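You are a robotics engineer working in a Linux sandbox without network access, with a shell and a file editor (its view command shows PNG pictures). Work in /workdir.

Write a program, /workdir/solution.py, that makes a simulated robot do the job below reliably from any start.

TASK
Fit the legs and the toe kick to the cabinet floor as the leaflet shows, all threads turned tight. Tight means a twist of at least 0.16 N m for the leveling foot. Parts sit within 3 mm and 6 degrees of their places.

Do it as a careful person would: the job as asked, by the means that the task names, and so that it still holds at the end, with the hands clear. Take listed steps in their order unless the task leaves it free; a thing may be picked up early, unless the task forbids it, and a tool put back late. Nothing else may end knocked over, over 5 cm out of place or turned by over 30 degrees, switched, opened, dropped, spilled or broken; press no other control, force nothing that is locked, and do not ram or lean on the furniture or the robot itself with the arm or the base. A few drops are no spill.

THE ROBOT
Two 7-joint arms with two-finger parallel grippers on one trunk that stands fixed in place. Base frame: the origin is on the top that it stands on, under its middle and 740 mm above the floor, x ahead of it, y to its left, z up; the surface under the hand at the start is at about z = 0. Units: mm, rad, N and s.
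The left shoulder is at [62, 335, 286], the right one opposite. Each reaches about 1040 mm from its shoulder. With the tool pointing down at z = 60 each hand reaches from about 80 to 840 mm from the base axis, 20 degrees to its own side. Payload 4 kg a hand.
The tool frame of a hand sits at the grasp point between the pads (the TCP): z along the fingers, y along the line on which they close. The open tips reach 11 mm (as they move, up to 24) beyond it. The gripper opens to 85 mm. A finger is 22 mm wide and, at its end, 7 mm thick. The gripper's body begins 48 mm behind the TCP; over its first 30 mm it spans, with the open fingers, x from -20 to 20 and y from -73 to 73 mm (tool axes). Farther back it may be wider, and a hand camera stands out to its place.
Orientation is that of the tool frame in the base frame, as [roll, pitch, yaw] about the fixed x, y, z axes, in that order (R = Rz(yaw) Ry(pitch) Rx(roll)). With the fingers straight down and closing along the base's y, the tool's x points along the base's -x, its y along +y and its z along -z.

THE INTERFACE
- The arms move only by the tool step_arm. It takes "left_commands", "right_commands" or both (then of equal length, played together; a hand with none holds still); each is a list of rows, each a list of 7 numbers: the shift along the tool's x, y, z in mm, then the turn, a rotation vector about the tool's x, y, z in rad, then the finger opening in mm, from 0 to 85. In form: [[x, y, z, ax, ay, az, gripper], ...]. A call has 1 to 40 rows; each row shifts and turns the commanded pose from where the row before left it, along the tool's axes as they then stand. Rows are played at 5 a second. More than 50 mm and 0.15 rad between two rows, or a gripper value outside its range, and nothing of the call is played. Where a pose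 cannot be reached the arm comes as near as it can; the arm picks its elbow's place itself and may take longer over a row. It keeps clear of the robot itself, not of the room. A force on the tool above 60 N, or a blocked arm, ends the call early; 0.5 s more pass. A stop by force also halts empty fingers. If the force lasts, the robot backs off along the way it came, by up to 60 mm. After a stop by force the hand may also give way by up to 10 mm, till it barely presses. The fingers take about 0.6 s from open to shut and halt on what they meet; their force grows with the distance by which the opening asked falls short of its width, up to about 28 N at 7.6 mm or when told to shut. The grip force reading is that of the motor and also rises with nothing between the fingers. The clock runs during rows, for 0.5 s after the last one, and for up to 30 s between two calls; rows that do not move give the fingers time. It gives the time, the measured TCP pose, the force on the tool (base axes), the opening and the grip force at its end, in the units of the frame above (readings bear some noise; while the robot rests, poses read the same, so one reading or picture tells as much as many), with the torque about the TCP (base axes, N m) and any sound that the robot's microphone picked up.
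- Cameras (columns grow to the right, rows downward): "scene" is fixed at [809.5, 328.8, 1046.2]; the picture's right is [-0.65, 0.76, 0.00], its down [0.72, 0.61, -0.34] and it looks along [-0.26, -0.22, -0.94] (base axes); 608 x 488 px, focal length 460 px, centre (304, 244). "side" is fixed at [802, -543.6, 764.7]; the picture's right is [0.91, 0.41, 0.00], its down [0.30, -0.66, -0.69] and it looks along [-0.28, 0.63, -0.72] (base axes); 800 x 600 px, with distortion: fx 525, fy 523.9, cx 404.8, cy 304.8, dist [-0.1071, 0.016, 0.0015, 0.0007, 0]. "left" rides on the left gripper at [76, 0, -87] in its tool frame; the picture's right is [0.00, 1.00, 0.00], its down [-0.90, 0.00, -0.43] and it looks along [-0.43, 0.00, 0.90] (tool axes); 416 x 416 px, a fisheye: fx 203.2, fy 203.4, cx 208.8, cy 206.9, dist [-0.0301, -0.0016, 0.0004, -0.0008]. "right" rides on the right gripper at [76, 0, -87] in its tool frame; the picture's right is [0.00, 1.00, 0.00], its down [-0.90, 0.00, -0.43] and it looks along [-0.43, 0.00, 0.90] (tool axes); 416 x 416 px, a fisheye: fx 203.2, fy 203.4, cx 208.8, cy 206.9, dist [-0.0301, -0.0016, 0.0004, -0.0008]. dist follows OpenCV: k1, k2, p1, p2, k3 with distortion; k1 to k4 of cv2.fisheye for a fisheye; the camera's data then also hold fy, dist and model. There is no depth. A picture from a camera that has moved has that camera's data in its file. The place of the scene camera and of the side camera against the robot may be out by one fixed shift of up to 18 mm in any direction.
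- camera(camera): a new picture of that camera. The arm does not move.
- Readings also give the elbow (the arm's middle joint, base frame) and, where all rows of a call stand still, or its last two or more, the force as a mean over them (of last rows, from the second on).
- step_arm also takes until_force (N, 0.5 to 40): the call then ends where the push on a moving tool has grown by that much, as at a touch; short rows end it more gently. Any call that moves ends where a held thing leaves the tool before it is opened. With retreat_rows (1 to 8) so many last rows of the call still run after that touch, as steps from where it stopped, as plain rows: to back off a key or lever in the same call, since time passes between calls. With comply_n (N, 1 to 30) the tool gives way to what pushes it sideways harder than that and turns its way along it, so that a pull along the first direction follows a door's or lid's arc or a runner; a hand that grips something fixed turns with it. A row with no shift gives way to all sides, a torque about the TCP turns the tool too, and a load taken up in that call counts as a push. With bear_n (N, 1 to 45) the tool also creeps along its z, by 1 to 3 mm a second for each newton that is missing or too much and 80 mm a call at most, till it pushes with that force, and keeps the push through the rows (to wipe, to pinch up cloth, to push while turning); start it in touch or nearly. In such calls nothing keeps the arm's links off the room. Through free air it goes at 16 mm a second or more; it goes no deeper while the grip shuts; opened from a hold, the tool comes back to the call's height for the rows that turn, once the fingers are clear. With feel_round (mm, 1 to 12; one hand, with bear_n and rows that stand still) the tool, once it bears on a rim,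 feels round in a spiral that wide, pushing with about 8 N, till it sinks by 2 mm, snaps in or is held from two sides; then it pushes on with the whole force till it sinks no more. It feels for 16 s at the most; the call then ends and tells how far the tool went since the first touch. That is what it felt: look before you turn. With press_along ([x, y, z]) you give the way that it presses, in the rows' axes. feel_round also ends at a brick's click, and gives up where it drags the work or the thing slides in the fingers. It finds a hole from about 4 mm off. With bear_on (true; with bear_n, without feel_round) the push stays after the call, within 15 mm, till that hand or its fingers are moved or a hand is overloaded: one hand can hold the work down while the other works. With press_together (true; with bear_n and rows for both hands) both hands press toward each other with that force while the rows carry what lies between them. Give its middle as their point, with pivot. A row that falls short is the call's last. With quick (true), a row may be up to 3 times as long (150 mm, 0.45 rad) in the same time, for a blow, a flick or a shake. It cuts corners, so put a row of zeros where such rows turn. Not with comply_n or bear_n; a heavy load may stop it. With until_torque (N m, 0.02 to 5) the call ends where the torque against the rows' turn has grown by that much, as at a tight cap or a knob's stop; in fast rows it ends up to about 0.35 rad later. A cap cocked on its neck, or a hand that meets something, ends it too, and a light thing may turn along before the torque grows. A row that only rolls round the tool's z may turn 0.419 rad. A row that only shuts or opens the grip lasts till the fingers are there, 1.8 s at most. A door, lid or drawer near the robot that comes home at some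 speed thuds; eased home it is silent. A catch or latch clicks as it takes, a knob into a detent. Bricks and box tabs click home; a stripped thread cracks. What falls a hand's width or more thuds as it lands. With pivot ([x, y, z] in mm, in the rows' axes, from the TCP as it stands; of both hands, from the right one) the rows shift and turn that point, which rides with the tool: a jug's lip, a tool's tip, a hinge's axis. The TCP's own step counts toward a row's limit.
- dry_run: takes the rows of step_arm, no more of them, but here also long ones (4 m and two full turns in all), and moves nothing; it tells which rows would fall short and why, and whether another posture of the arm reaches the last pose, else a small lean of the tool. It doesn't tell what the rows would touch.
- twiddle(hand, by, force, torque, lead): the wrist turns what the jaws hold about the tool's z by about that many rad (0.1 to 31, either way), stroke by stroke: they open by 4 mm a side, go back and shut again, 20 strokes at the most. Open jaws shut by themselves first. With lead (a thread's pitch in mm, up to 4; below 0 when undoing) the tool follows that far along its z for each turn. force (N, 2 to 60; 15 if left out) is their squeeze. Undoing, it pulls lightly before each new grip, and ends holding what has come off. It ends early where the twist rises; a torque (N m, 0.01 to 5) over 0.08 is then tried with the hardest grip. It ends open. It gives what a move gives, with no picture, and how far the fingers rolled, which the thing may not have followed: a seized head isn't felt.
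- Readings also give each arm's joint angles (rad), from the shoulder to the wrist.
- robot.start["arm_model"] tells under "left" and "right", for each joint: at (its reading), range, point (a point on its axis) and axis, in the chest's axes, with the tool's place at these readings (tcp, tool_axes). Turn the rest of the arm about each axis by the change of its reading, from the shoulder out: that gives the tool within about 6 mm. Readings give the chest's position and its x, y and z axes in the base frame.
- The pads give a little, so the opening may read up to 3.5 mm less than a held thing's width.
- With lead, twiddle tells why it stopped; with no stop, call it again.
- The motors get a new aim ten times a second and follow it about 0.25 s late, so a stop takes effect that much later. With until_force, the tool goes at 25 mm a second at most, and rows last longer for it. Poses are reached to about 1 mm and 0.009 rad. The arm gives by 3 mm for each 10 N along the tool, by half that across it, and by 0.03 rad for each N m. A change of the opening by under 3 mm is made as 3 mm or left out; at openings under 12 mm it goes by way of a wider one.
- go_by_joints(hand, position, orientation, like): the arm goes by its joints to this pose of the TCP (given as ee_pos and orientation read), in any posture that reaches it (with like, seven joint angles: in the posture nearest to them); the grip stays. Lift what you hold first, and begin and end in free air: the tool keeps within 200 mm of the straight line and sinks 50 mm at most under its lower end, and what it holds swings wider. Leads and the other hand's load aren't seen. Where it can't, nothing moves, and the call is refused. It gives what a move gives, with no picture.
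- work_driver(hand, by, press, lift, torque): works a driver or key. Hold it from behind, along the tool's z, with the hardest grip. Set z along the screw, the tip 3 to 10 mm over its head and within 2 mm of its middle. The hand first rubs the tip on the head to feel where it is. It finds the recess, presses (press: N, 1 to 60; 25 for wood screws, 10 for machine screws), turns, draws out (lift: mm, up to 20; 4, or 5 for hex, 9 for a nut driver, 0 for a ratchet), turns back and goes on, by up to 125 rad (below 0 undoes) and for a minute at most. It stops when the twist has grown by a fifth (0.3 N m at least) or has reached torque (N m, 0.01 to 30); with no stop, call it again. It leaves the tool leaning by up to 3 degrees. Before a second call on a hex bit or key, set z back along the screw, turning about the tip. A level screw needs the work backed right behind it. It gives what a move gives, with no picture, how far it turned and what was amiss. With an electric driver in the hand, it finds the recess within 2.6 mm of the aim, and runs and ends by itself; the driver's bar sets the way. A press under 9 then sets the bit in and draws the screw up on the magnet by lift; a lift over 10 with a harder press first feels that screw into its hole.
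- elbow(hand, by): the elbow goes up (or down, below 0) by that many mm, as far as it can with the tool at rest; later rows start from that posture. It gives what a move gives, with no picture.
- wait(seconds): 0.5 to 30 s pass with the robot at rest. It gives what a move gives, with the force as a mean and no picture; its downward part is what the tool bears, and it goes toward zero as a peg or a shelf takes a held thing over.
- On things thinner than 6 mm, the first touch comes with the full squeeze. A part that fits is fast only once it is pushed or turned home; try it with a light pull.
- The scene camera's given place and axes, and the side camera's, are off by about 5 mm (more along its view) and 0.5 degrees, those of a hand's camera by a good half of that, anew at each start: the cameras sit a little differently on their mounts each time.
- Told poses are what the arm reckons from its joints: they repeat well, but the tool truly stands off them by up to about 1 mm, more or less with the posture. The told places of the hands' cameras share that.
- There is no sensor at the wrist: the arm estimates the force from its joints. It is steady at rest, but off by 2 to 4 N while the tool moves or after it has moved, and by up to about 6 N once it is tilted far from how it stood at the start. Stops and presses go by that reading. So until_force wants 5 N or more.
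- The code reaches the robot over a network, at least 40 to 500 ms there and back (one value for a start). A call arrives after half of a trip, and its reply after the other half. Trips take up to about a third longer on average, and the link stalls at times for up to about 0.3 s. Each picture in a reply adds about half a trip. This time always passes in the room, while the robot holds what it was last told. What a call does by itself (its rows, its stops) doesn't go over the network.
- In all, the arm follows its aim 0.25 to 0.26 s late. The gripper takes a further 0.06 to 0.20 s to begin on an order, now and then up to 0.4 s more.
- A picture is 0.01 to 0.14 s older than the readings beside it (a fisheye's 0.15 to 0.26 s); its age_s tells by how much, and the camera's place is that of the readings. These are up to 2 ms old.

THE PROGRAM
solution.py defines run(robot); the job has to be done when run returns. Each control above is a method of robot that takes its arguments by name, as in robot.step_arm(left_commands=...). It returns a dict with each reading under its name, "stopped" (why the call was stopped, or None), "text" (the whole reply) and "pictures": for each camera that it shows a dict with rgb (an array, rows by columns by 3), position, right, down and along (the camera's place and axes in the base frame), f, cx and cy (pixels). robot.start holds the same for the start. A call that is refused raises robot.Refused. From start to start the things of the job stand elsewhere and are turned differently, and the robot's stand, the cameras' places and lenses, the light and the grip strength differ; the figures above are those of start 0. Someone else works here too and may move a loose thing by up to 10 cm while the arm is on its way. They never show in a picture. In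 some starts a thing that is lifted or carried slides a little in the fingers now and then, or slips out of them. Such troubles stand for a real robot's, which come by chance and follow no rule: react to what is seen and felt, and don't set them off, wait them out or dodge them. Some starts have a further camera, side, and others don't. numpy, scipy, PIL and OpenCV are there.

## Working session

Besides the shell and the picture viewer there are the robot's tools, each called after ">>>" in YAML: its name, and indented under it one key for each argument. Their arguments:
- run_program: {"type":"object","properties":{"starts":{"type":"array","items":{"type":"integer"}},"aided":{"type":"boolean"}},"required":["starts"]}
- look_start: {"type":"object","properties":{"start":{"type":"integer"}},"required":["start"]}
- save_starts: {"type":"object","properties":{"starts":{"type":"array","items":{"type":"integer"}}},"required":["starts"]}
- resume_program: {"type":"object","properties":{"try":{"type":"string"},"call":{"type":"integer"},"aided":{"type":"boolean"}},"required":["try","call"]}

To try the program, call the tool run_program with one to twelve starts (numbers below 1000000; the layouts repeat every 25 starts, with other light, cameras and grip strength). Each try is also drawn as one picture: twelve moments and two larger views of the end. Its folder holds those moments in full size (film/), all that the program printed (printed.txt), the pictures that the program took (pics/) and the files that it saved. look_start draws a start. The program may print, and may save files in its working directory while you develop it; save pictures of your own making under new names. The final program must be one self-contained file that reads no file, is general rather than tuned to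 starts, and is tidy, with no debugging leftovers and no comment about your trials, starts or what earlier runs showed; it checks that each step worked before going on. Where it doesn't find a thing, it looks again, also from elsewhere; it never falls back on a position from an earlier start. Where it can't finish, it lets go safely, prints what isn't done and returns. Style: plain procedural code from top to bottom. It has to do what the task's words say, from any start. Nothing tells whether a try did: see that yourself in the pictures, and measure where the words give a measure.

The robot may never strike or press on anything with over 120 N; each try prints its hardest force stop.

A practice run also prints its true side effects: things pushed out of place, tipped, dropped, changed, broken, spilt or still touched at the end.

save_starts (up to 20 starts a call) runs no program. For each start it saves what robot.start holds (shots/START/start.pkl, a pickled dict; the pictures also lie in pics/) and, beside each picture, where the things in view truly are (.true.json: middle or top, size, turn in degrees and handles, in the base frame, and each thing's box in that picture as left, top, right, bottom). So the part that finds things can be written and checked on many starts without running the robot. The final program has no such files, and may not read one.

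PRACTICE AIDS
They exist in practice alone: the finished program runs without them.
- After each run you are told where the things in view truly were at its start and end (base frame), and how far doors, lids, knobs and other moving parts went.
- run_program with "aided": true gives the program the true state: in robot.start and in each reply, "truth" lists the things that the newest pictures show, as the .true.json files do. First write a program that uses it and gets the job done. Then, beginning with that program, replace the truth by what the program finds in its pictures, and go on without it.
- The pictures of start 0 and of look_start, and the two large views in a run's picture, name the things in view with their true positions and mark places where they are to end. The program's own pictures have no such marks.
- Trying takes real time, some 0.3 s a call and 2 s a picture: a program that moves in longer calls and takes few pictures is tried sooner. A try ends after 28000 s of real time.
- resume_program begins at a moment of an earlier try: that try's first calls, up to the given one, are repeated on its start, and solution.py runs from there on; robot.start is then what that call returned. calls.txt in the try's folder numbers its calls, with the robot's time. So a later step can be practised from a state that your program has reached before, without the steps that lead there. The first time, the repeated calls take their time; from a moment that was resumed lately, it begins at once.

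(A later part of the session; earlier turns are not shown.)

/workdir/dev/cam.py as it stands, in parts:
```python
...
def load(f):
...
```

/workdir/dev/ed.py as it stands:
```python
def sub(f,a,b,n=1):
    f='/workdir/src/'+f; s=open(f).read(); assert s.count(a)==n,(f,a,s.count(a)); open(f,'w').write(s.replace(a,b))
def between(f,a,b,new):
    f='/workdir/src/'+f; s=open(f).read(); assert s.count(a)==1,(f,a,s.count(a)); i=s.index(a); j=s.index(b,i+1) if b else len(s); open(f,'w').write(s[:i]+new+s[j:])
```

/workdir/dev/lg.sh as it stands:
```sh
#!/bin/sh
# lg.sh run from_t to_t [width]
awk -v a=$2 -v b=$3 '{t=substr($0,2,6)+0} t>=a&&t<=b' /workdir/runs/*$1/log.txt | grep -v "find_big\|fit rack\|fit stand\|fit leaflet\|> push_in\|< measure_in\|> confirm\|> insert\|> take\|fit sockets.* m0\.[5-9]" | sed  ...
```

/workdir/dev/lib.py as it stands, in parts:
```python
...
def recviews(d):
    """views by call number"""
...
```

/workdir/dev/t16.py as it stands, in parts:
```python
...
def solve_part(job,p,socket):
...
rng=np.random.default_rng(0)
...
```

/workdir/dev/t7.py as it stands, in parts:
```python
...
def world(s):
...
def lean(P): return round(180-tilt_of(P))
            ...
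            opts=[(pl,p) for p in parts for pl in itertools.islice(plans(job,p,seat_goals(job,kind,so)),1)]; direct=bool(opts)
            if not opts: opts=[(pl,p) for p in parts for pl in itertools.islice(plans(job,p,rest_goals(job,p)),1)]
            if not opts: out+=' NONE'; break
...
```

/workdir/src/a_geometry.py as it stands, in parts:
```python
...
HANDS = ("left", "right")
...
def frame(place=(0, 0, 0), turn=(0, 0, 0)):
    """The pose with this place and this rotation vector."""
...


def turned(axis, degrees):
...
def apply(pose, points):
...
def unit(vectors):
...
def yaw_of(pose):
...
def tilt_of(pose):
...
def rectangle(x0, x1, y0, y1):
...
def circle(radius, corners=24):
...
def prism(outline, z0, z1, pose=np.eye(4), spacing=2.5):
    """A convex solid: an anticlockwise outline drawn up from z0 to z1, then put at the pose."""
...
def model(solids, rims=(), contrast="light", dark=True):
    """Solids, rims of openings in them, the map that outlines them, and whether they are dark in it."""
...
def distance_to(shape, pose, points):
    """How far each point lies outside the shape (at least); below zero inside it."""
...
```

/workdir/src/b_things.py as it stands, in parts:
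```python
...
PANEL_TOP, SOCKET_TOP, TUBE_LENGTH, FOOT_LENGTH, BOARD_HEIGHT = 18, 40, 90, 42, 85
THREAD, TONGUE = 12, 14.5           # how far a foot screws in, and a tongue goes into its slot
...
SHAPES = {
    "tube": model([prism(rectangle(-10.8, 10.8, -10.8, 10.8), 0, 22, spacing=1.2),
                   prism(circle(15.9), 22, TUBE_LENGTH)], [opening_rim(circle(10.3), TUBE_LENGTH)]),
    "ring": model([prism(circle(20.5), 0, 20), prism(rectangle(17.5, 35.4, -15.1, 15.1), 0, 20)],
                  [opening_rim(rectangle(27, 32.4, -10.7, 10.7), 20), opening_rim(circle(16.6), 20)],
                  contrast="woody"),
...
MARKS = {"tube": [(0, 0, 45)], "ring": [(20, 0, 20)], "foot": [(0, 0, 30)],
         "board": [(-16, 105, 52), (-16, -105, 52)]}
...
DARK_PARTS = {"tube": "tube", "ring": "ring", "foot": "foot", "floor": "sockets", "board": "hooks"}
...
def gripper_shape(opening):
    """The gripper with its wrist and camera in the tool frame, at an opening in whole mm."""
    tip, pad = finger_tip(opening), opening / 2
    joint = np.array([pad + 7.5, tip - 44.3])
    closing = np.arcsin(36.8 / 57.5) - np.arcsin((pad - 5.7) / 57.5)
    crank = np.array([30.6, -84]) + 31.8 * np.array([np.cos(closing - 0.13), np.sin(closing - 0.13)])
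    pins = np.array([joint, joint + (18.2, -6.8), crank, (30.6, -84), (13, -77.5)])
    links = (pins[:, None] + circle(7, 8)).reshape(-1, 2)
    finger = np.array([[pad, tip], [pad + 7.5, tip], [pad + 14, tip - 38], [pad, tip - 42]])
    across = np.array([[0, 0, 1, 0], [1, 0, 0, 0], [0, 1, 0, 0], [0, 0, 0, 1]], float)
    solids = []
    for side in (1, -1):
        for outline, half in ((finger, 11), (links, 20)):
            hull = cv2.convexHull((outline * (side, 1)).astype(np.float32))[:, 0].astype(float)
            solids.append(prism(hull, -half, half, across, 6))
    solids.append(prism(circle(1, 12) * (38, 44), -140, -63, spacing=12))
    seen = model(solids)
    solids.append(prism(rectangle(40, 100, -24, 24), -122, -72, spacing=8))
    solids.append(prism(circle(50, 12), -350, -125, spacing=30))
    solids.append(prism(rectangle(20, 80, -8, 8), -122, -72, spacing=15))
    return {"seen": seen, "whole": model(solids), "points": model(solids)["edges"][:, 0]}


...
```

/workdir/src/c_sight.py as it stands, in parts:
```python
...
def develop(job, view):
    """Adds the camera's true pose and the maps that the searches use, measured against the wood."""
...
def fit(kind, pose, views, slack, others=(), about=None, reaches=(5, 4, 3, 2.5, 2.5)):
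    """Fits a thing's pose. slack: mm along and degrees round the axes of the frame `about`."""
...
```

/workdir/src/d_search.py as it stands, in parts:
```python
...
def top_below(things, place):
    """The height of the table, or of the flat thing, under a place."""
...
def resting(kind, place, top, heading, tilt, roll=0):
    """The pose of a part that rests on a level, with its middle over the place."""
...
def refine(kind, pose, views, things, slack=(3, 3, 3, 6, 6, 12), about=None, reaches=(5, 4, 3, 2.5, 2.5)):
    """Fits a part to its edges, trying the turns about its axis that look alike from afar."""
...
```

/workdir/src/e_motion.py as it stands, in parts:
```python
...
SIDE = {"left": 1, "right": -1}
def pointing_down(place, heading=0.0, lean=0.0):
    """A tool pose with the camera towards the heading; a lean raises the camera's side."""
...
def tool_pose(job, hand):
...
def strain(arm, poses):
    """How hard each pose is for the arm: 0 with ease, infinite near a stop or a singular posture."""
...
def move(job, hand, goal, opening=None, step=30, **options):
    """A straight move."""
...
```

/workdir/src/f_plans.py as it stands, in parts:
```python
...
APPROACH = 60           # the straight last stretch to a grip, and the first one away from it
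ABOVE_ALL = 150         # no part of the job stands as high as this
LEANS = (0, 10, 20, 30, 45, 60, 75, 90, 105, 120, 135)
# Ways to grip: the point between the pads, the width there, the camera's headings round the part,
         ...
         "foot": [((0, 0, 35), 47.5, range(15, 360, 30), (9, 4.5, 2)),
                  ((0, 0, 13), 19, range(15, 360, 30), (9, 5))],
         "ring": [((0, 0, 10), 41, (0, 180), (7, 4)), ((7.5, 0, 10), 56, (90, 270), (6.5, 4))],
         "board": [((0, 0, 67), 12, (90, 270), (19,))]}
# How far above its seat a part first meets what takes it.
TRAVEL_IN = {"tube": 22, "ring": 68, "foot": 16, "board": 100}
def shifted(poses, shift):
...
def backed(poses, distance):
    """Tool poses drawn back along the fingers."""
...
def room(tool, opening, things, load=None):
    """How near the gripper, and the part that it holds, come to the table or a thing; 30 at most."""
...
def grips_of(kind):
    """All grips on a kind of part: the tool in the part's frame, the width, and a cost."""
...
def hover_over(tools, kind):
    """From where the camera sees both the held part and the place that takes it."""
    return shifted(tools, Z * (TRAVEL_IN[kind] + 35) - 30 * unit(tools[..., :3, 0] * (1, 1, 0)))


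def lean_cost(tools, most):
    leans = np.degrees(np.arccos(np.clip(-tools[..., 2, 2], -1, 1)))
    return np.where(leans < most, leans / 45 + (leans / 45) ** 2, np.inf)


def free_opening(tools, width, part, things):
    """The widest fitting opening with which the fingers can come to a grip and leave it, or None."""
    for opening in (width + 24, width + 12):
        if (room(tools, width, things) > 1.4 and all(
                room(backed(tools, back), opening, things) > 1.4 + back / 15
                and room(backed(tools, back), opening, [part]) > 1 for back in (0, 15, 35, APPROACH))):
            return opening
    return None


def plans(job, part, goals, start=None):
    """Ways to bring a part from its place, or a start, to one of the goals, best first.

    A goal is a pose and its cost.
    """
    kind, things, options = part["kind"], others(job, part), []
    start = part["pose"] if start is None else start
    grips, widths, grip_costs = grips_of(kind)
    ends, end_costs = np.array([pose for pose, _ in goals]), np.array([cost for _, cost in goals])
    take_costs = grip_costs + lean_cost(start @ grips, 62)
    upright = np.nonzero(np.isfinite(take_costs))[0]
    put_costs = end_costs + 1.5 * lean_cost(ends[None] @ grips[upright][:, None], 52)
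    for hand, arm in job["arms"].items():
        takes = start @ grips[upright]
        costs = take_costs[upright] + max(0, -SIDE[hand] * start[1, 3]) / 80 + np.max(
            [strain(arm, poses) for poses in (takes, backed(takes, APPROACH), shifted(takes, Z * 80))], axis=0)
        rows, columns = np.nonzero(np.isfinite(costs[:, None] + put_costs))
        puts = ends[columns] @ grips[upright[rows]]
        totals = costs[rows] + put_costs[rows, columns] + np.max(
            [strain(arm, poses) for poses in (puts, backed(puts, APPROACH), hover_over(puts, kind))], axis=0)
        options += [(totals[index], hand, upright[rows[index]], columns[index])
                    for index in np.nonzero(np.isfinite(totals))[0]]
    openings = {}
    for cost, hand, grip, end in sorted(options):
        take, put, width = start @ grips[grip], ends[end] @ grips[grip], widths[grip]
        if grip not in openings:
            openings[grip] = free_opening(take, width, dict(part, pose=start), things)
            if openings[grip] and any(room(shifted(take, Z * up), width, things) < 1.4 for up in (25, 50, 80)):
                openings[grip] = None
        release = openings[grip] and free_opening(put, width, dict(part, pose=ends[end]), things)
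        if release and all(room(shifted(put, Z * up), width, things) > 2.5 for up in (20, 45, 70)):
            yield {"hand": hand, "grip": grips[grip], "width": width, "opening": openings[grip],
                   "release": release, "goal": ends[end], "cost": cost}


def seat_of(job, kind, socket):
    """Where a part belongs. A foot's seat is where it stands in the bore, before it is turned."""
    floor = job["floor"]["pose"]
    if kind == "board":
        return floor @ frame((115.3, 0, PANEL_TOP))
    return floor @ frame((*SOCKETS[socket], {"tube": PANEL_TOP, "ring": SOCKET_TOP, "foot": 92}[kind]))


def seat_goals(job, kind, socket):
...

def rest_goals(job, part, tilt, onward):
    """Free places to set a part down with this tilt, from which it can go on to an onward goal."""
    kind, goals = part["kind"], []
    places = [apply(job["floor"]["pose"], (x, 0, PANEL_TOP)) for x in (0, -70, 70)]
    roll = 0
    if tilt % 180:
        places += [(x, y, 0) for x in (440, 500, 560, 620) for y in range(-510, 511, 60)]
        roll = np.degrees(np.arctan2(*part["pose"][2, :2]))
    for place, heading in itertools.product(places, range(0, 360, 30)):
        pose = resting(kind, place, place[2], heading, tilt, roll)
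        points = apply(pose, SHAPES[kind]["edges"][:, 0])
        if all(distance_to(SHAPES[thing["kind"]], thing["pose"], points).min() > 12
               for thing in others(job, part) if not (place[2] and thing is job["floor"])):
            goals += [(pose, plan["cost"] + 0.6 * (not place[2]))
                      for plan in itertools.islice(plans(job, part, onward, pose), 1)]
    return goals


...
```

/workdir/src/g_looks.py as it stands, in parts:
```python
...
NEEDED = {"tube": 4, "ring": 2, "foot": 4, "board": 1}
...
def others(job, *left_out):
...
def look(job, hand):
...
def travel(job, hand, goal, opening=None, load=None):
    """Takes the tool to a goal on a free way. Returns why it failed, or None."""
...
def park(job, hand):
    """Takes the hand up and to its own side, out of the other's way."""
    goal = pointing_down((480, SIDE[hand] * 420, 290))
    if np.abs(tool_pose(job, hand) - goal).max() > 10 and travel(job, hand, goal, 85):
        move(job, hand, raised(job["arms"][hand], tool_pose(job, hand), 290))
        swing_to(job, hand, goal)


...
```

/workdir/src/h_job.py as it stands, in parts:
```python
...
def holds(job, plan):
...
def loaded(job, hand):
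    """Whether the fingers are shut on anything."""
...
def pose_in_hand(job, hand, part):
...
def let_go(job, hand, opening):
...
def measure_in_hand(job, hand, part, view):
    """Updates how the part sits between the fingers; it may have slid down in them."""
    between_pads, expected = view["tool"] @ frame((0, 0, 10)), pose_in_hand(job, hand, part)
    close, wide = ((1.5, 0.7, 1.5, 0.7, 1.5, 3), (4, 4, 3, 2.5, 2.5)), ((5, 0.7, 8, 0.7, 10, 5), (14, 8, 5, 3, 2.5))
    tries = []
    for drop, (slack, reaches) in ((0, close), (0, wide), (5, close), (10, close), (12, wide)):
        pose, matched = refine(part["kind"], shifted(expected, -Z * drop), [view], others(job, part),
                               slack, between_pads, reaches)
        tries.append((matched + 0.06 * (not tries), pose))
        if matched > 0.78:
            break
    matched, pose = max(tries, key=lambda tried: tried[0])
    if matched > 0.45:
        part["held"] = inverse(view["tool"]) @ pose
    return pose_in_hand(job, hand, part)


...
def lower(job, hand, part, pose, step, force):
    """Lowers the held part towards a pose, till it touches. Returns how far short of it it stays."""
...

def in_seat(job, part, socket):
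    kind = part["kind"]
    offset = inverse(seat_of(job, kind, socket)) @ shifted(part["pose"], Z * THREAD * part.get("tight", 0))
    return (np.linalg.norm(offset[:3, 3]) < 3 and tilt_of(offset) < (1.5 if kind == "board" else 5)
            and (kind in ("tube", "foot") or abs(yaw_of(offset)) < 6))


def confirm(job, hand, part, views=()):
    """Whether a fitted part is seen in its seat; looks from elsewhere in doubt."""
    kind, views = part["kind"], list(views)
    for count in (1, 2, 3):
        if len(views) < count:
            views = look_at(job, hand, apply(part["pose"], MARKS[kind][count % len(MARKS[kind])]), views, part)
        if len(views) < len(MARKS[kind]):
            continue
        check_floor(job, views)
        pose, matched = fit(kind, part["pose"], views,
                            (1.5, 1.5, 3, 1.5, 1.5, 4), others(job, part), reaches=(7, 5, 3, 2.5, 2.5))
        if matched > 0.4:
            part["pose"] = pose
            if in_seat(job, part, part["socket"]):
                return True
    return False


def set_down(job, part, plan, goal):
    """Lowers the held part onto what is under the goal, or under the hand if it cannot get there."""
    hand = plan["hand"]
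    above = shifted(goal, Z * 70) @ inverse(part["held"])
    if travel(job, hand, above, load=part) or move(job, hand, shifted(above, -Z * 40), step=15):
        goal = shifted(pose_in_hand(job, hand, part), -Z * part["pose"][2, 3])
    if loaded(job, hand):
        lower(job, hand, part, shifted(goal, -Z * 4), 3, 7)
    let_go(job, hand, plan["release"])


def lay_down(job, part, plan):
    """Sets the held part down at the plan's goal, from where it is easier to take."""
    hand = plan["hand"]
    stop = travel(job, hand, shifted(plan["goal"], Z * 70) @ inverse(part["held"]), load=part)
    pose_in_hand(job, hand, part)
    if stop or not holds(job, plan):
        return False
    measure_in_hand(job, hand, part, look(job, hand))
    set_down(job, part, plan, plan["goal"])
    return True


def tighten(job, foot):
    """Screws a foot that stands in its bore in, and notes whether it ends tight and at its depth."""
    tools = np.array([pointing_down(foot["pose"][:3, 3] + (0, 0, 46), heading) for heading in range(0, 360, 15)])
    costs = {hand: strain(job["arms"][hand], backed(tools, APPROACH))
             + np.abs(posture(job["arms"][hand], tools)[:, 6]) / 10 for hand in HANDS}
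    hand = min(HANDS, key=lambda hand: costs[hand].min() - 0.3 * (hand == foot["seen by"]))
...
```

```bash
cd /workdir/dev; python3 - <<'E'
from ed import *
between('b_things.py','''    solids.append(prism(rectangle(40, 100, -24, 24)''','''    return {"seen"''','''    solids += [prism(rectangle(40, 100, -24, 24), -122, -72, spacing=8),        # camera and bracket
               prism(rectangle(20, 80, -8, 8), -122, -72, spacing=15),
               prism(rectangle(40, 100, -46, 46), -165, -128, spacing=12),      # housing behind it
               prism(rectangle(-59, -30, -17, 17), -118, -74, spacing=8),       # box opposite to it
               prism(circle(50, 12), -260, -125, spacing=30), prism(circle(72, 12), -350, -260, spacing=30)]
''')
sub('f_plans.py','''((0, 0, 13), 19, range(15, 360, 30), (9, 5))]''','''((0, 0, 13), 19, range(0, 360, 15), (9, 5))]''')
sub('f_plans.py','''    return shifted(tools, Z * (TRAVEL_IN[kind] + 35) - 30 * unit(tools[..., :3, 0] * (1, 1, 0)))
''','''    aside = 30 + 70 * tools[..., 2:3, 0].clip(0)        # a lean brings the camera over the part
    return shifted(tools, Z * (TRAVEL_IN[kind] + 35) - aside * unit(tools[..., :3, 0] * (1, 1, 0)))
''')
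between('f_plans.py','def lean_cost','def free_opening','''def lean_cost(tools, most):
    leans = np.degrees(np.arccos(np.clip(-tools[..., 2, 2], -1, 1)))
    return np.where(leans < most, leans / 45 + (leans / 45) ** 2, np.inf)


def reach_cost(job, hand, *tools):
    """The most strain in poses that the hand takes in turn, which keep off the other hand's side."""
    return np.where(SIDE[hand] * tools[0][..., 1, 3] > -330,
                    np.max([strain(job["arms"][hand], poses) for poses in tools], axis=0), np.inf)


''')
between('f_plans.py','def plans(job, part, goals','def seat_of','''def plans(job, part, goals, start=None):
    """Ways to bring a part from its place, or a start, to one of the goals, best first.

    A goal is a pose and the cost of going on from there, which is nothing for a seat.
    """
    kind, things, options = part["kind"], others(job, part), []
    start = part["pose"] if start is None else start
    ends, end_costs = np.array([pose for pose, _ in goals]), np.array([cost for _, cost in goals])
    steep = np.isfinite(lean_cost(start @ grips_of(kind)[0], 62))
    grips, widths, grip_costs = (column[steep] for column in grips_of(kind))
    takes, puts = start @ grips, ends[None] @ grips[:, None]
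    put_costs = end_costs + 1.5 * lean_cost(puts, np.where(end_costs > 0, 62, 52))
    for hand in HANDS:
        costs = (grip_costs + lean_cost(takes, 62) + max(0, -SIDE[hand] * start[1, 3]) / 80
                 + reach_cost(job, hand, takes, backed(takes, APPROACH), shifted(takes, Z * 80)))
        pairs = np.nonzero(np.isfinite(costs[:, None] + put_costs))
        totals = costs[pairs[0]] + put_costs[pairs] + reach_cost(
            job, hand, puts[pairs], backed(puts[pairs], APPROACH), hover_over(puts[pairs], kind))
        options += [(total, hand, grip, end) for total, grip, end in zip(totals, *pairs) if total < np.inf]
    openings = {}
    for cost, hand, grip, end in sorted(options):
        take, put, width = takes[grip], puts[grip, end], widths[grip]
        if grip not in openings:
            openings[grip] = free_opening(take, width, dict(part, pose=start), things, 1.4)
        release = openings[grip] and free_opening(put, width, dict(part, pose=ends[end]), things,
                                                  9 if end_costs[end] else 2.5)
        if release:
            yield {"hand": hand, "grip": grips[grip], "width": width, "opening": openings[grip],
                   "release": release, "goal": ends[end], "cost": cost}


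''')
between('f_plans.py','def free_opening','def plans','''def free_opening(tool, width, part, things, margin):
    """The widest fitting opening with which the fingers can come to a grip and leave it, or None.

    With the part in them they have to pass straight up or down, with this margin.
    """
    if room(tool, width, things) < 1.4 or any(room(shifted(tool, Z * up), width, things) < margin
                                              for up in (20, 45, 75)):
        return None
    for opening in (width + 24, width + 12):
        if all(room(backed(tool, back), opening, things) > 1.4 + back / 15
               and room(backed(tool, back), opening, [part]) > 1 for back in (0, 15, 35, APPROACH)):
            return opening
    return None


''')
between('f_plans.py','def rest_goals',None,'''def rest_goals(job, part, tilts, onward):
    """Free places to set a part down with such tilts, from which it can go on to an onward goal."""
    kind, goals, roll = part["kind"], [], np.degrees(np.arctan2(*part["pose"][2, :2]))
    places = [apply(job["floor"]["pose"], (x, 0, PANEL_TOP)) for x in (0, -70, 70)]
    if any(tilts):
        places += [(x, y, 0) for x in (440, 500, 560, 620) for y in range(-510, 511, 60)]
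    for place, heading, tilt in itertools.product(places, range(0, 360, 30), tilts):
        pose = resting(kind, place, place[2], heading, tilt, roll)
        points = apply(pose, SHAPES[kind]["edges"][:, 0])
        if all(distance_to(SHAPES[thing["kind"]], thing["pose"], points).min() > 12
               for thing in others(job, part) if not (place[2] and thing is job["floor"])):
            goals += [(pose, 0.1 + plan["cost"] + 0.6 * (not place[2]))
                      for plan in itertools.islice(plans(job, part, onward, pose), 1)]
    return goals


def stages(job, part, socket):
    """Goals for a part: its seat, and then rests upright, lying and upside down, each a step farther."""
    goals = onward = seat_goals(job, part["kind"], socket)
    yield goals
    for tilts in RESTING_TILTS[part["kind"]]:
        onward = onward + sorted(goals, key=lambda goal: goal[1])[:36] * (goals is not onward)
        goals = rest_goals(job, part, tilts, onward)
        yield goals
''')
sub('f_plans.py','''# How far above its seat''','''RESTING_TILTS = {"tube": [[0], [90]], "ring": [[0], [90]], "foot": [[0], [61, 90], [180]], "board": []}
# How far above its seat''')
sub('h_job.py','''    for drop, (slack, reaches) in ((0, close), (0, wide), (5, close), (10, close), (12, wide)):
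        pose, matched = refine(part["kind"], shifted(expected, -Z * drop), [view], others(job, part),
''','''    ways = [view["tool"][:3, 2]] + [-Z] * int(view["tool"][2, 2] > -0.98)
    for drop, way, (slack, reaches) in [(0, Z, close), (0, Z, wide)] + [
            (drop, way, search) for drop, search in ((5, close), (10, close), (12, wide)) for way in ways]:
        pose, matched = refine(part["kind"], shifted(expected, way * drop), [view], others(job, part),
''')
between('h_job.py','def in_seat','def confirm','''def in_seat(job, part, socket):
    kind = part["kind"]
    offset = inverse(seat_of(job, kind, socket)) @ shifted(part["pose"], Z * THREAD * part.get("tight", 0))
    return (np.linalg.norm(apply(offset, MARKS[kind]) - MARKS[kind], axis=1).max() < 3.5
            and tilt_of(offset) < 5 and (kind != "ring" or abs(yaw_of(offset)) < 6))


''')
sub('h_job.py','''        pose, matched = fit(kind, part["pose"], views,
                            (1.5, 1.5, 3, 1.5, 1.5, 4), others(job, part), reaches=(7, 5, 3, 2.5, 2.5))
''','''        slack = (1.5, 1.5, 1, 0.5, 0.2, 2) if kind == "board" else (1.5, 1.5, 3, 1.5, 1.5, 4)
        pose, matched = fit(kind, part["pose"], views, slack, others(job, part), reaches=(7, 5, 3, 2.5, 2.5))
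''')
between('h_job.py','def set_down','def tighten','''def set_down(job, part, plan, goal):
    """Lowers the held part onto what is under the goal, or under the hand if it cannot get there."""
    hand = plan["hand"]
    above = shifted(goal, Z * 70) @ inverse(part["held"])
    if travel(job, hand, above, load=part) or move(job, hand, shifted(above, -Z * 40), step=15):
        goal = shifted(pose_in_hand(job, hand, part), -Z * part["pose"][2, 3])
    if loaded(job, hand):
        lower(job, hand, part, shifted(goal, -Z * 10), 3, 7)
    let_go(job, hand, plan["opening"])


def lay_down(job, part, plan):
    """Sets the held part down at the plan's goal. If it fails, the hand may still hold the part."""
    hand = plan["hand"]
    stop = travel(job, hand, shifted(plan["goal"], Z * 70) @ inverse(part["held"]), load=part)
    pose_in_hand(job, hand, part)
    if stop or not holds(job, plan):
        return False
    measure_in_hand(job, hand, part, look(job, hand))
    if lower(job, hand, part, shifted(plan["goal"], -Z * 10), 4, 7) > 20:
        move(job, hand, shifted(tool_pose(job, hand), Z * 60), step=12)
        return False
    let_go(job, hand, plan["release"])
    return True


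''')
E
sed -i 's/plans(job,p,rest_goals(job,p))/plans(job,p,rest_goals(job,p,[0],seat_goals(job,kind,so)))/' t7.py
cat > t23.py <<'E'
from t7 import *
from t16 import solve_part
import t16
def free(job,p,pose):
    pts=apply(pose,SHAPES[p['kind']]['edges'][:,0])
    return all(distance_to(SHAPES[t['kind']],t['pose'],pts).min()>-0.5 for t in others(job,p))
if sys.argv[1]=='layouts':
  for s in map(int,sys.argv[2:]):
    job=world(s); out=f'{s}:'
    for kind,socks in (('tube',[0,2,1,3]),('ring',[1,0]),('foot',[1,3,0,2]),('board',[0])):
        for p in sorted([t for t in job['things'] if t['kind']==kind],key=lambda p:tilt_of(p['pose'])):
            so=socks.pop(0); at=p['pose'][:2,3].round(); tl=round(tilt_of(p['pose'])); r=solve_part(job,p,so)
            if not r.startswith(' [L0') or ' 0>0' not in r and float(r.split(' c')[1].split()[0])>4: out+=f' {kind}{at}t{tl}{r}'
            p['pose']=shifted(seat_of(job,kind,so),-12*Z*(kind=='foot')); p['socket']=so
    print(out,flush=True)
else:
  kind=sys.argv[1]; tilt=int(sys.argv[2]); rng=np.random.default_rng(int(sys.argv[3]))
  for trial in range(int(sys.argv[4])):
    s=rng.integers(25); job=world(s); n=rng.integers(NEEDED[kind]); order=[0,2,1,3] if kind!='ring' else [1,0]
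    for k in NEEDED:
        for i,p in enumerate([t for t in job['things'] if t['kind']==k]):
            if k==kind and i==n: break
            so=(order if k!='ring' else [1,0])[i]; p['pose']=shifted(seat_of(job,k,so),-12*Z*(k=='foot')); p['socket']=so
        if k==kind: break
    o=p['pose'][:3,3]
    while True:
        place=o+(job['floor']['pose'][:3,3]-o)*rng.choice([0,rng.uniform(0,1.2)])+rng.normal(0,45,3)
        pose=resting(kind,place,top_below(job['things'],place),rng.uniform(0,360),tilt,rng.uniform(0,360) if kind!='ring' else -9)
        if free(job,p,pose) and place[0]<700: break
    p['pose']=pose; print(s,n,place[:2].round(),top_below(job['things'],place),solve_part(job,p,order[n]),flush=True)
E
(python3 t23.py layouts $(seq 0 12) > /tmp/a.txt &  python3 t23.py layouts $(seq 13 24) > /tmp/b.txt; wait); cat /tmp/a.txt /tmp/b.txt | sed 's/ \+/ /g' | cut -c1-330
```

```text
0:
1: tube[ 332. -439.]t90 [L0 r 45>45 c6.9 t0@424,-149 0s] foot[305. 258.]t62 [L2 r 13>14 c9.4 t61@479,-33 53s] [L0 r 31>30 c3.0 t0@421,60 0s]
2: foot[233. 347.]t0 [L0 l 45>45 c6.1 t0@535,-92 0s]
3: foot[296. 355.]t90 [L2 l 41>26 c8.1 t61@534,-54 59s] [L0 r 41>20 c3.2 t0@447,60 0s]
4:
5:
6:
7:
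8:
9:
10:
11: foot[207. 271.]t0 [L0 r 10>10 c4.9 t0@512,-136 0s]
12:
13:
14: foot[333. 259.]t90 [L2 r 15>14 c8.5 t61@494,-10 61s] [L0 r 31>30 c3.0 t0@438,85 0s]
15:
16:
17:
18:
19: foot[679. 362.]t90 [L2 l 15>14 c4.8 t61@484,9 46s] [L0 l 32>30 c3.0 t0@572,124 0s] foot[316. 305.]t90 [L2 r 15>14 c9.0 t61@490,-525 50s] [L0 r 41>20 c2.7 t0@428,124 0s]
20: foot[301. 281.]t62 [L2 r 13>14 c9.9 t61@538,-38 51s] [L0 r 31>30 c3.1 t0@458,80 0s]
21:
22:
23:
24: foot[179. 293.]t0 [L0 r 10>10 c5.3 t0@419,122 0s]
```

```bash
cd /workdir/dev; python3 - <<'E'
from ed import *
between('f_plans.py','def reach_cost','def free_opening','''def reach_cost(job, hand, *tools):
    """The most strain in poses that the hand takes in turn, which keep off where the other one waits."""
    waiting = np.multiply(PARKING, (1, -SIDE[hand], 1))
    return np.where(np.linalg.norm((tools[0][..., :3, 3] - waiting)[..., :2], axis=-1) > 170,
                    np.max([strain(job["arms"][hand], poses) for poses in tools], axis=0), np.inf)


''')
sub('f_plans.py','''LEANS = (''','''PARKING = (480, 420, 290)       # where the left hand waits; the right one mirrors it
LEANS = (''')
sub('g_looks.py','pointing_down((480, SIDE[hand] * 420, 290))','pointing_down(np.multiply(PARKING, (1, SIDE[hand], 1)))')
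sub('g_looks.py','tool_pose(job, hand), 290))','tool_pose(job, hand), PARKING[2]))')
E
grep -h "choose foot" ../runs/022_start{25,52}/log.txt | cut -c1-120 | grep "(2[0-9][0-9]\.\|(1[0-9][0-9]\."| head -4
(timeout 560 python3 t23.py tube 90 1 16 > /tmp/a.txt &  timeout 560 python3 t23.py foot 180 2 8 > /tmp/b.txt; wait); cat /tmp/a.txt /tmp/b.txt | sed 's/ \+/ /g' | cut -c1-200
```

```text
11 2 [ 428. -364.] 20 [L0 r 45>45 c6.9 t0@512,-136 0s]
3 1 [ 698. -450.] 0 [L0 r 60>30 c6.7 t0@447,60 0s]
18 0 [ 501. -116.] 18 [L1 l 31>60 c8.4 t0@499,-51 2s] [L0 r 0>0 c0.0 t0@569,55 0s]
6 2 [465. -34.] 18 [L0 r 45>45 c6.6 t0@547,-82 0s]
21 1 [486. -55.] 18 [L1 l 45>45 c7.6 t0@547,-35 2s] [L0 r 0>0 c0.0 t0@407,72 0s]
22 0 [ 494. -456.] 0 NONE 10s
22 3 [467. 19.] 18 [L1 r 33>60 c7.8 t0@426,-38 2s] [L0 r 0>0 c0.0 t0@418,-143 0s]
7 0 [ 339. -217.] 0 [L1 r 31>60 c7.0 t0@574,-25 2s] [L0 r 0>0 c0.1 t0@576,80 0s]
4 2 [ 513. -466.] 0 [L2 r 21>21 c8.9 t90@635,-9 11s] [L0 l 45>45 c6.3 t0@599,-137 0s]
12 2 [587. 125.] 18 NONE 12s
4 2 [ 433. -344.] 20 [L0 r 45>45 c7.4 t0@599,-137 0s]
9 2 [512. -49.] 18 [L1 r 32>60 c7.4 t0@440,30 1s] [L0 l 0>0 c0.1 t0@582,-75 0s]
4 1 [473. -11.] 18 [L0 l 45>45 c8.6 t0@455,73 0s]
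6 0 [ 536. -447.] 0 [L1 r 30>60 c7.4 t0@534,21 1s] [L0 l 0>0 c0.0 t0@525,125 0s]
19 1 [ 229. -374.] 0 [L0 r 46>45 c6.2 t0@428,124 0s]
14 1 [ 646. -225.] 0 [L1 r 45>45 c6.2 t0@440,-20 1s] [L0 r 0>0 c0.0 t0@438,85 0s]
20 1 [486. 391.] 34 [L2 l 45>48 c13.2 t90@500,489 44s] [L0 l 45>45 c5.7 t0@458,80 0s]
20 2 [556. 209.] 34 [L2 r 45>46 c15.8 t90@620,-531 44s] [L0 r 46>45 c5.4 t0@587,-138 0s]
5 2 [ 513. -121.] 18 [L2 r 45>45 c13.1 t90@549,-528 44s] [L0 r 45>45 c5.5 t0@578,-145 0s]
17 3 [549. 265.] 34 [L2 l 45>49 c13.4 t90@620,531 49s] [L0 l 45>45 c5.7 t0@434,-142 0s]
23 0 [537. 25.] 18 NONE 56s
16 1 [563. 308.] 34 [L2 l 60>31 c12.9 t90@620,531 55s] [L0 l 45>45 c5.7 t0@438,85 0s]
15 1 [430. 271.] 34 [L2 l 45>49 c13.3 t90@510,491 46s] [L0 l 46>45 c5.6 t0@431,80 0s]
5 1 [602. 253.] 34 [L2 l 45>48 c12.9 t90@549,528 43s] [L0 l 45>45 c5.6 t0@437,67 0s]
```

```bash
cd /workdir/dev; python3 - <<'E'
s=open('t23.py').read()
s=s.replace("p['pose']=pose; print(","p['pose']=pose\n    if len(sys.argv)>5:\n        if str(trial) in sys.argv[5:]: pickle.dump((job,p,order[n]),open(f'/tmp/case_{kind}_{trial}.pkl','wb'))\n        continue\n    print(")
open('t23.py','w').write(s)
E
python3 t23.py tube 90 1 16 5 9; python3 t23.py foot 180 2 8 4; cat > t24.py <<'E'
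from t7 import *
job,p,so=pickle.load(open(sys.argv[1],'rb')); kind=p['kind']; things=others(job,p)
pts=apply(p['pose'],SHAPES[kind]['edges'][:,0])
print(p['pose'][:3,2],[(t['kind'],distance_to(SHAPES[t['kind']],t['pose'],pts).min().round()) for t in things if distance_to(SHAPES[t['kind']],t['pose'],pts).min()<60])
grips,widths,gc=grips_of(kind); takes=p['pose']@grips
for h in HANDS:
    c=gc+lean_cost(takes,62)+reach_cost(job,h,takes,backed(takes,60),shifted(takes,Z*80)); I=[i for i in np.argsort(c) if np.isfinite(c[i])]
    ok=[i for i in I if free_opening(takes[i],widths[i],p,things,1.4)]
    print(h,len(I),len(ok),[(lean(takes[i]),widths[i]) for i in ok[:8]])
if len(sys.argv)>2:
    for g in stages(job,p,so): print(len(g),sorted({tuple(apply(P,SHAPES[kind]['middle'])[:2].round()) for P,c in g})[:12])
E
python3 t24.py /tmp/case_tube_5.pkl; python3 t24.py /tmp/case_tube_9.pkl; python3 t24.py /tmp/case_foot_4.pkl 1 | sed 's/np.float64//g; s/np.int64//g'
```

```text
[-0.89  0.46  0.  ] [('tube', np.float64(41.0)), ('stand', np.float64(1.0))]
left 0 0 []
right 218 0 []
[1.   0.05 0.  ] [('floor', np.float64(0.0)), ('tube', np.float64(15.0))]
left 160 0 []
right 92 0 []
[-0.  0. -1.] [('floor', (0.0))]
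left 110 6 [(45, (19.0)), (45, (19.0)), (45, (19.0)), (45, (19.0)), (45, (19.0)), (45, (19.0))]
right 92 6 [(45, (19.0)), (45, (19.0)), (45, (19.0)), (45, (19.0)), (45, (19.0)), (45, (19.0))]
24 [((582.0), (135.0))]
36 [((440.0), (30.0)), ((510.0), (30.0)), ((580.0), (30.0))]
190 [((440.0), (-510.0)), ((440.0), (-450.0)), ((440.0), (30.0)), ((500.0), (-510.0)), ((500.0), (-450.0)), ((510.0), (30.0)), ((560.0), (-510.0)), ((560.0), (-450.0)), ((580.0), (30.0)), ((620.0), (-510.0)), ((620.0), (-450.0))]
0 []
```

```bash
cd /workdir; dev/lg.sh 022_start34 205 335 140 | grep -v "lower\|< push" | tail -26; dev/lg.sh 022_start34 335 420 140 | grep -v "lower\|< push" | tail -12
```

```text
[225.6 #86] * right {'bear_n': 10, 'feel_round': 3} p [435.3 133.2 99.3] F [1.3 -0.1 1.5] w 32.0 dt10.3 the right tool went since the first 
[230.0 #89] < insert => True
[230.0 #90] fit tube 1 (435.8 135.2 17.2|y90.0 t0.7) m0.80 d [-0.5 0.4 -0.8] err[-1.9 -0.3 -0.8] dyaw -1.0 tt 0
[230.0 #90] < confirm => True
[230.0 #90] > fit_part tube 0
[230.0 #90] < choose tube 0 => [tube(553.5 -224.8 3.1|y18.9 t0.5) plan<right w32 o56 cost1.1 lean10> True]
[230.0 #90] > inspect right tube(553.5 -224.8 3.1|y18.9 t0.5)
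[239.2 #96] refine tube 2 (553.5 -224.1 4.5|y14.6 t0.2) m0.83 d [0. 0.7 1.4] err[-1.5 0.8 0.5] dyaw 14.6 tt 0
[239.2 #96] < choose tube 0 => [tube(553.5 -224.1 4.5|y14.6 t0.2) plan<right w32 o56 cost1.2 lean10> True]
[243.7 #98] fit tube 1 (552.7 -224.2 4.4|y14.6 t0.1) m0.84 d [-0.8 -0.1 -0.1] err[-2.3 0.7 0.4] dyaw 14.6 tt 0
[251.2 #102] < take => True
[258.0 #106] refine tube 1 (553.9 120.0 75.5|y89.1 t0.1) m0.87 d [-0.7 -0.1 0.1] err[-2. -0.9 0.5] dyaw 14.1 tt 0
[263.8 #110] * right {'until_force': 6} p [579.3 134.4 120.7] F [-0.4 -1.1 0.6] w 30.7 dt1.9 row 6: TOUCH
[272.9 #111] * right {'bear_n': 10, 'feel_round': 3} p [576.6 143.7 120.8] F [-1.2 4.3 2.7] w 30.7 dt9.1 the right tool went since the first
[276.1 #114] refine tube 1 (552.7 116.9 75.0|y90.3 t2.2) m0.76 d [-1.6 -1.6 0.2] err[-2.1 -0.9 -0. ] dyaw 13.3 tt 2
[276.1 #114] refine tube 1 (552.8 116.8 75.2|y88.1 t2.3) m0.79 d [-1.5 -1.8 0.4] err[-2. -0.9 0.2] dyaw 11.1 tt 2
[281.2 #117] * right {'until_force': 6} p [579.4 134.2 120.3] F [0.3 0.7 -2.3] w 30.7 dt2.1 row 7: TOUCH
[290.9 #118] * right {'bear_n': 10, 'feel_round': 3} p [576.4 143.3 120.4] F [-0.1 1.8 4. ] w 30.7 dt9.7 the right tool went since the first
[294.0 #121] refine tube 1 (553.5 117.8 75.5|y89.3 t1.3) m0.78 d [-0.9 -0.5 0.5] err[-2.8 -0.5 0.5] dyaw 12.3 tt 2
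[297.7 #123] * right {'until_force': 6} p [579.1 133.9 120.3] F [0. 0. 0.] w 30.7 dt1.9 row 6: TOUCH
[303.9 #124] * right {'bear_n': 10, 'feel_round': 3} p [581.3 139.2 120.5] F [-0.4 2.9 6.6] w 30.7 dt6.2 the right tool went since the first
[309.6 #129] refine tube 1 (551.1 117.1 75.2|y89.8 t3.7) m0.80 d [-4. -2.4 -0.3] err[-2.5 -0.5 0.1] dyaw 11.8 tt 4
[313.7 #131] * right {'until_force': 6} p [577.6 133.8 119.8] F [-0.5 1.9 0.4] w 30.7 dt2.1 row 7: TOUCH
[331.0 #132] * right {'bear_n': 10, 'feel_round': 3} p [575.4 127.8 119.4] F [0. 0.5 5.8] w 30.7 dt17.3 the right tool went since the first 
[332.8 #133] < insert => False
[332.8 #133] > set_down tube(579.2 129.8 39.5|y87.3 t0.9) plan<right w32 o56 cost1.2 lean10> (553.5 -224.1 4.5|y14.6 t0.2)
[378.4 #154] < take => True
[386.4 #158] refine tube 1 (557.9 114.4 75.0|y90.3 t0.2) m0.80 d [-0.4 0.5 -0. ] err[-2.2 -0.8 0. ] dyaw 0.3 tt 0
[399.0 #166] < insert => True
[399.0 #167] fit tube 1 (580.3 134.5 17.3|y90.3 t0.1) m0.88 d [0.2 0.2 -0.7] err[-1.8 -0.5 -0.7] dyaw 0.3 tt 0
[399.0 #167] < confirm => True
[399.0 #167] > fit_part tube 1
[399.0 #167] < choose tube 1 => [tube(463.3 -314.5 3.6|y15.3 t0.0) plan<right w32 o56 cost0.0 lean0> True]
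[399.0 #167] > inspect right tube(463.3 -314.5 3.6|y15.3 t0.0)
[408.0 #173] refine tube 2 (463.8 -314.0 4.1|y20.5 t0.2) m0.88 d [0.4 0.5 0.5] err[-1.4 0.9 0.1] dyaw 20.5 tt 0
[408.0 #173] < choose tube 1 => [tube(463.8 -314.0 4.1|y20.5 t0.2) plan<right w32 o56 cost0.0 lean0> True]
[410.7 #175] fit tube 1 (463.3 -313.7 4.1|y20.6 t0.1) m0.94 d [-0.4 0.4 -0.1] err[-1.7 1.4 0.1] dyaw 20.6 tt 0
[418.7 #179] < take => True
```

```bash
cd /workdir; dev/lg.sh 022_start39 380 560 140 | grep -v "lower\|< push" | tail -34 | cut -c1-125; grep -h "refine tube 1" runs/022_*/log.txt | awk '{for(i=1;i<=NF;i++) if($i=="dyaw") printf "%s ",$(i+1)}'; echo; for d in runs/022_*; do echo -n "$(basename $d) feel $(grep -c feel_round $d/log.txt) push $(grep -c '> push_in' $d/log.txt); "; done
```

```text
[382.6 #160] < take => True
[387.1 #164] refine tube 1 (566.6 -99.2 74.1|y0.8 t0.8) m0.87 d [0.7 0.5 -0.7] err[0.3 1.9 0.1] dyaw -6.2 tt 1
[392.3 #167] * left {'until_force': 6} p [580.2 -122.5 120.2] F [3. -0.3 1.6] w 31.7 dt2.2 row 8: TOUCH
[409.5 #168] * left {'bear_n': 10, 'feel_round': 3} p [579. -122.7 120.1] F [6.3 1.1 5.9] w 31.3 dt17.2 the left tool went si
[412.6 #171] refine tube 1 (567.8 -96.6 75.9|y-0.3 t0.5) m0.81 d [-0.2 0.9 -0.1] err[-0.6 2.4 -0.1] dyaw -11.3 tt 0
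[418.8 #175] * left {'until_force': 6} p [581.2 -122.7 120.1] F [2.5 2.8 0.6] w 31.3 dt2.1 row 7: TOUCH
[425.3 #176] * left {'bear_n': 10, 'feel_round': 3} p [586.8 -118.2 120.1] F [2.5 1.5 12. ] w 31.3 dt6.5 the left tool went s
[430.9 #181] refine tube 1 (566.7 -97.0 75.3|y68.8 t0.3) m0.85 d [0.3 -0.5 0.6] err[-0.3 2.3 -0.7] dyaw -34.2 tt 0
[437.1 #185] * left {'until_force': 6} p [581.4 -123.3 120. ] F [-2.1 0.5 2.3] w 31.3 dt2.0 row 7: TOUCH
[454.3 #186] * left {'bear_n': 10, 'feel_round': 3} p [584.5 -123.8 119.4] F [-0.3 2.7 8.6] w 31.0 dt17.2 the left tool went 
[464.3 #191] refine tube 1 (597.2 -100.1 75.8|y45.5 t3.5) m0.85 d [-3.4 -1.4 0.9] err[0.9 3.1 -0.3] dyaw 9.5 tt 3
[471.2 #195] * left {'until_force': 6} p [583.4 -124.9 119.6] F [1.1 -0.2 0.7] w 31.0 dt2.1 row 6: TOUCH
[477.7 #196] * left {'bear_n': 10, 'feel_round': 3} p [589.8 -123.8 119.1] F [2.2 0.2 7.4] w 31.0 dt6.5 the left tool went si
[479.6 #197] < insert => False
[479.6 #197] > set_down tube(589.7 -123.1 39.5|y87.5 t0.7) plan<left w32 o56 cost1.2 lean10> (679.6 17.2 1.0|y10.8 t0.6)
[494.2 #203] > inspect left tube(680.1 17.1 0.0|y10.8 t0.7)
[508.9 #207] refine tube 2 (678.9 18.2 0.7|y5.3 t0.1) m0.86 d [-1.2 1.1 0.6] err[0.8 1.1 0.7] dyaw 3.3 tt 0
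[508.9 #207] > fit_part tube 1
[508.9 #207] < choose tube 1 => [tube(678.9 18.2 0.7|y5.3 t0.1) plan<left w32 o56 cost1.2 lean10> True]
[516.6 #209] fit tube 1 (678.1 18.4 0.5|y5.4 t0.2) m0.87 d [-0.9 0.2 -0.1] err[0. 1.5 0.5] dyaw 3.4 tt 0
[524.8 #213] < take => True
[529.4 #217] refine tube 1 (560.1 -100.3 72.9|y0.6 t0.9) m0.81 d [-1.3 1.2 -0.9] err[-0.3 2.2 -0.1] dyaw 3.6 tt 1
[535.3 #221] * left {'until_force': 6} p [580.7 -124.2 120.1] F [-1.2 0.1 2. ] w 31.3 dt1.9 row 7: TOUCH
[539.5 #222] * left {'bear_n': 10, 'feel_round': 3} p [581. -124.6 99.2] F [1. 3.5 1.6] w 31.3 dt4.2 the left tool went since
[543.9 #225] < insert => True
[543.9 #226] fit tube 1 (581.9 -122.6 16.7|y0.2 t0.4) m0.89 d [0. -0.1 -1.3] err[-0.3 2.5 -1.3] dyaw 1.2 tt 0
[543.9 #226] < confirm => True
[543.9 #226] > fit_part ring 1
[543.9 #226] < choose ring 1 => [ring(504.9 392.0 34.2|y0.1 t0.3) plan<left w41 o65 cost0.6 lean0> True]
[543.9 #226] > inspect left ring(504.9 392.0 34.2|y0.1 t0.3)
[553.4 #232] refine ring 2 (505.0 391.5 34.8|y-0.1 t1.0) m0.89 d [0.2 -0.6 0.6] err[0.3 1.5 0.9] dyaw -0.1 tt 0
[553.4 #232] < choose ring 1 => [ring(505.0 391.5 34.8|y-0.1 t1.0) plan<left w41 o65 cost0.6 lean0> True]
[557.3 #235] fit ring 1 (504.8 391.7 34.6|y0.2 t1.1) m0.86 d [-0.3 0.2 -0.2] err[0. 1.7 0.8] dyaw 0.2 tt 0
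1.6 1.2 -0.4 -0.1 0.1 0.1 0.7 6.8 11.5 -0.6 0.8 0.3 0.1 3.1 -0.3 0.1 -0.2 -1.2 -0.3 -0.7 14.1 13.3 11.1 12.3 11.8 0.3 -2.2 -5.1 5.5 -4.9 -5.2 3.7 -2.1 0.7 0.0 0.2 -0.0 0.2 0.9 4.9 -0.5 16.1 37.6 -29.8 -29.2 -29.9 28.2 -4.5 27.1 -40.0 35.1 0.2 7.1 -6.2 -11.3 -34.2 9.5 3.6 0.2 -0.8 1.2 0.7 -0.5 -0.2 -0.2 0.5 1.1 -0.4 0.9 -0.6 0.7 0.8 -7.4 -0.5 0.8 -1.0 -0.4 0.6 -0.3 1.5 0.1 0.2 1.7 0.3 0.9 -0.4 0.7 
022_start25 feel 2 push 11; 022_start26 feel 1 push 9; 022_start28 feel 2 push 11; 022_start33 feel 0 push 12; 022_start34 feel 7 push 17; 022_start36 feel 2 push 11; 022_start39 feel 8 push 14; 022_start43 feel 2 push 12; 022_start44 feel 4 push 11; 022_start45 feel 3 push 13; 022_start49 feel 1 push 3; 022_start52 feel 1 push 11; 
```

```bash
cd /workdir/dev; cat > t25.py <<'E'
from lib import *
import re
SHAPES['tenon']=model([prism(rectangle(-10.8,10.8,-10.8,10.8),0,22,spacing=1.0)]); SHAPES['barrel']=model([prism(circle(15.9),22,90)]); DARK_PARTS['barrel']='barrel'
def tenon(pose,views,things):
    T=[fit('tenon',pose@turned(Z,a),views,(0.3,0.3,0.5,0.01,0.01,8),things+[{'kind':'barrel','pose':pose}],pose,(3,2.5,2.5)) for a in range(0,90,15)]
    return T
cases=[]
for d in sorted(glob.glob('/workdir/runs/022_*')):
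    log=open(d+'/log.txt').read(); V=recviews(d); J={int(f.split('job_')[1][:-4]):f for f in glob.glob(d+'/job_*.pkl')}; seen=set()
    for m in re.finditer(r'#(\d+)\]\s+refine tube (\d) \((\S+) (\S+) (\S+)\|y(\S+) t(\S+)\) m(\S+) .*dyaw (\S+) truetilt (\S+)',log):
        n,k=int(m[1]),int(m[2]); x,y,z,yaw,tl,mm,dy=map(float,m.groups()[2:9])
        if tl>5 or n in seen or (k==2 and z>2.5): continue
        seen.add(n); job=pickle.load(open(J[max(j for j in J if j<n)],'rb')); vs=[develop(job,V[i]) for i in sorted(V) if i<=n][-k:]
        P=frame((x,y,z))@turned(Z,yaw); things=[t for t in job['things'] if not(t['kind']=='tube' and 'socket' not in t)]
        P,_=fit('tube',P,vs,(1,1,1,1.5,1.5,0.01),things)
        cases.append((d[-2:],n,k,P,[{a:b for a,b in v.items() if a in('camera','dist','focal','centre','light','bright','free','rgb')} for v in vs],things,yaw-dy,dy))
pickle.dump(cases,open('/tmp/tenon.pkl','wb'))
for r,n,k,P,vs,things,ty,dy in cases:
    T=tenon(P,vs,things); e=[(yaw_of(Q)-ty+45)%90-45 for Q,_ in T]; ms=[m for _,m in T]; b=np.argmax(ms); rival=max([m for m,x in zip(ms,e) if abs((x-e[b]+45)%90-45)>8]+[0])
    off=max(np.degrees(np.arccos(unit(v['camera'][:3,3]-P[:3,3])@P[:3,2])) for v in vs)
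    if abs(e[b])>2.5 or abs(dy)>2.5: print(r,n,k,'off%d'%off,'old %.0f'%dy,'new %.0f'%e[b],'m%.2f rival %.2f'%(ms[b],rival))
print(len(cases))
E
python3 t25.py | paste - - | column -t -s$'\t'
```

```text
bash: column: command not found
```

```bash
cd /workdir/dev; python3 t25.py | paste - - 
```

```text
25 145 2 off29 old 1 new -4 m0.81 rival 0.70	26 70 2 off30 old 1 new 8 m0.60 rival 0.50
28 128 1 off24 old 3 new 1 m0.74 rival 0.29	33 93 2 off28 old -2 new -13 m0.62 rival 0.54
33 129 1 off23 old -1 new -3 m0.64 rival 0.18	34 70 2 off29 old -4 new -16 m0.56 rival 0.54
34 106 1 off17 old 14 new 13 m0.67 rival 0.63	34 114 1 off16 old 13 new -15 m0.62 rival 0.54
34 121 1 off14 old 12 new -20 m0.62 rival 0.50	34 129 1 off16 old 12 new -18 m0.64 rival 0.48
34 158 1 off17 old 0 new 13 m0.58 rival 0.47	34 183 1 off23 old -2 new -3 m0.62 rival 0.19
34 204 1 off23 old -5 new 4 m0.66 rival 0.43	36 70 2 off28 old 1 new 6 m0.84 rival 0.61
36 131 1 off23 old 5 new -0 m0.57 rival 0.47	39 81 1 off23 old 16 new 41 m0.49 rival 0.48
39 89 1 off19 old 28 new 28 m0.49 rival 0.41	39 136 1 off24 old 7 new 0 m0.63 rival 0.46
39 152 2 off28 old -2 new 12 m0.67 rival 0.64	39 164 1 off17 old -6 new -5 m0.74 rival 0.74
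39 171 1 off17 old -11 new 0 m0.69 rival 0.53	39 181 1 off18 old -34 new -4 m0.68 rival 0.46
39 191 1 off18 old 10 new 8 m0.69 rival 0.48	39 207 2 off29 old 3 new 2 m0.79 rival 0.36
39 217 1 off17 old 4 new -7 m0.54 rival 0.46	44 70 2 off29 old -1 new -8 m0.71 rival 0.48
44 121 2 off29 old -1 new 8 m0.74 rival 0.54	45 130 1 off24 old -7 new -10 m0.66 rival 0.60
45 143 2 off29 old 0 new 6 m0.81 rival 0.46	49 70 2 off29 old -0 new 10 m0.64 rival 0.47
52 106 1 off25 old 2 new -4 m0.65 rival 0.40	52 119 2 off29 old 0 new -7 m0.77 rival 0.64
52 144 2 off42 old 3 new 2 m0.72 rival 0.56	92
```

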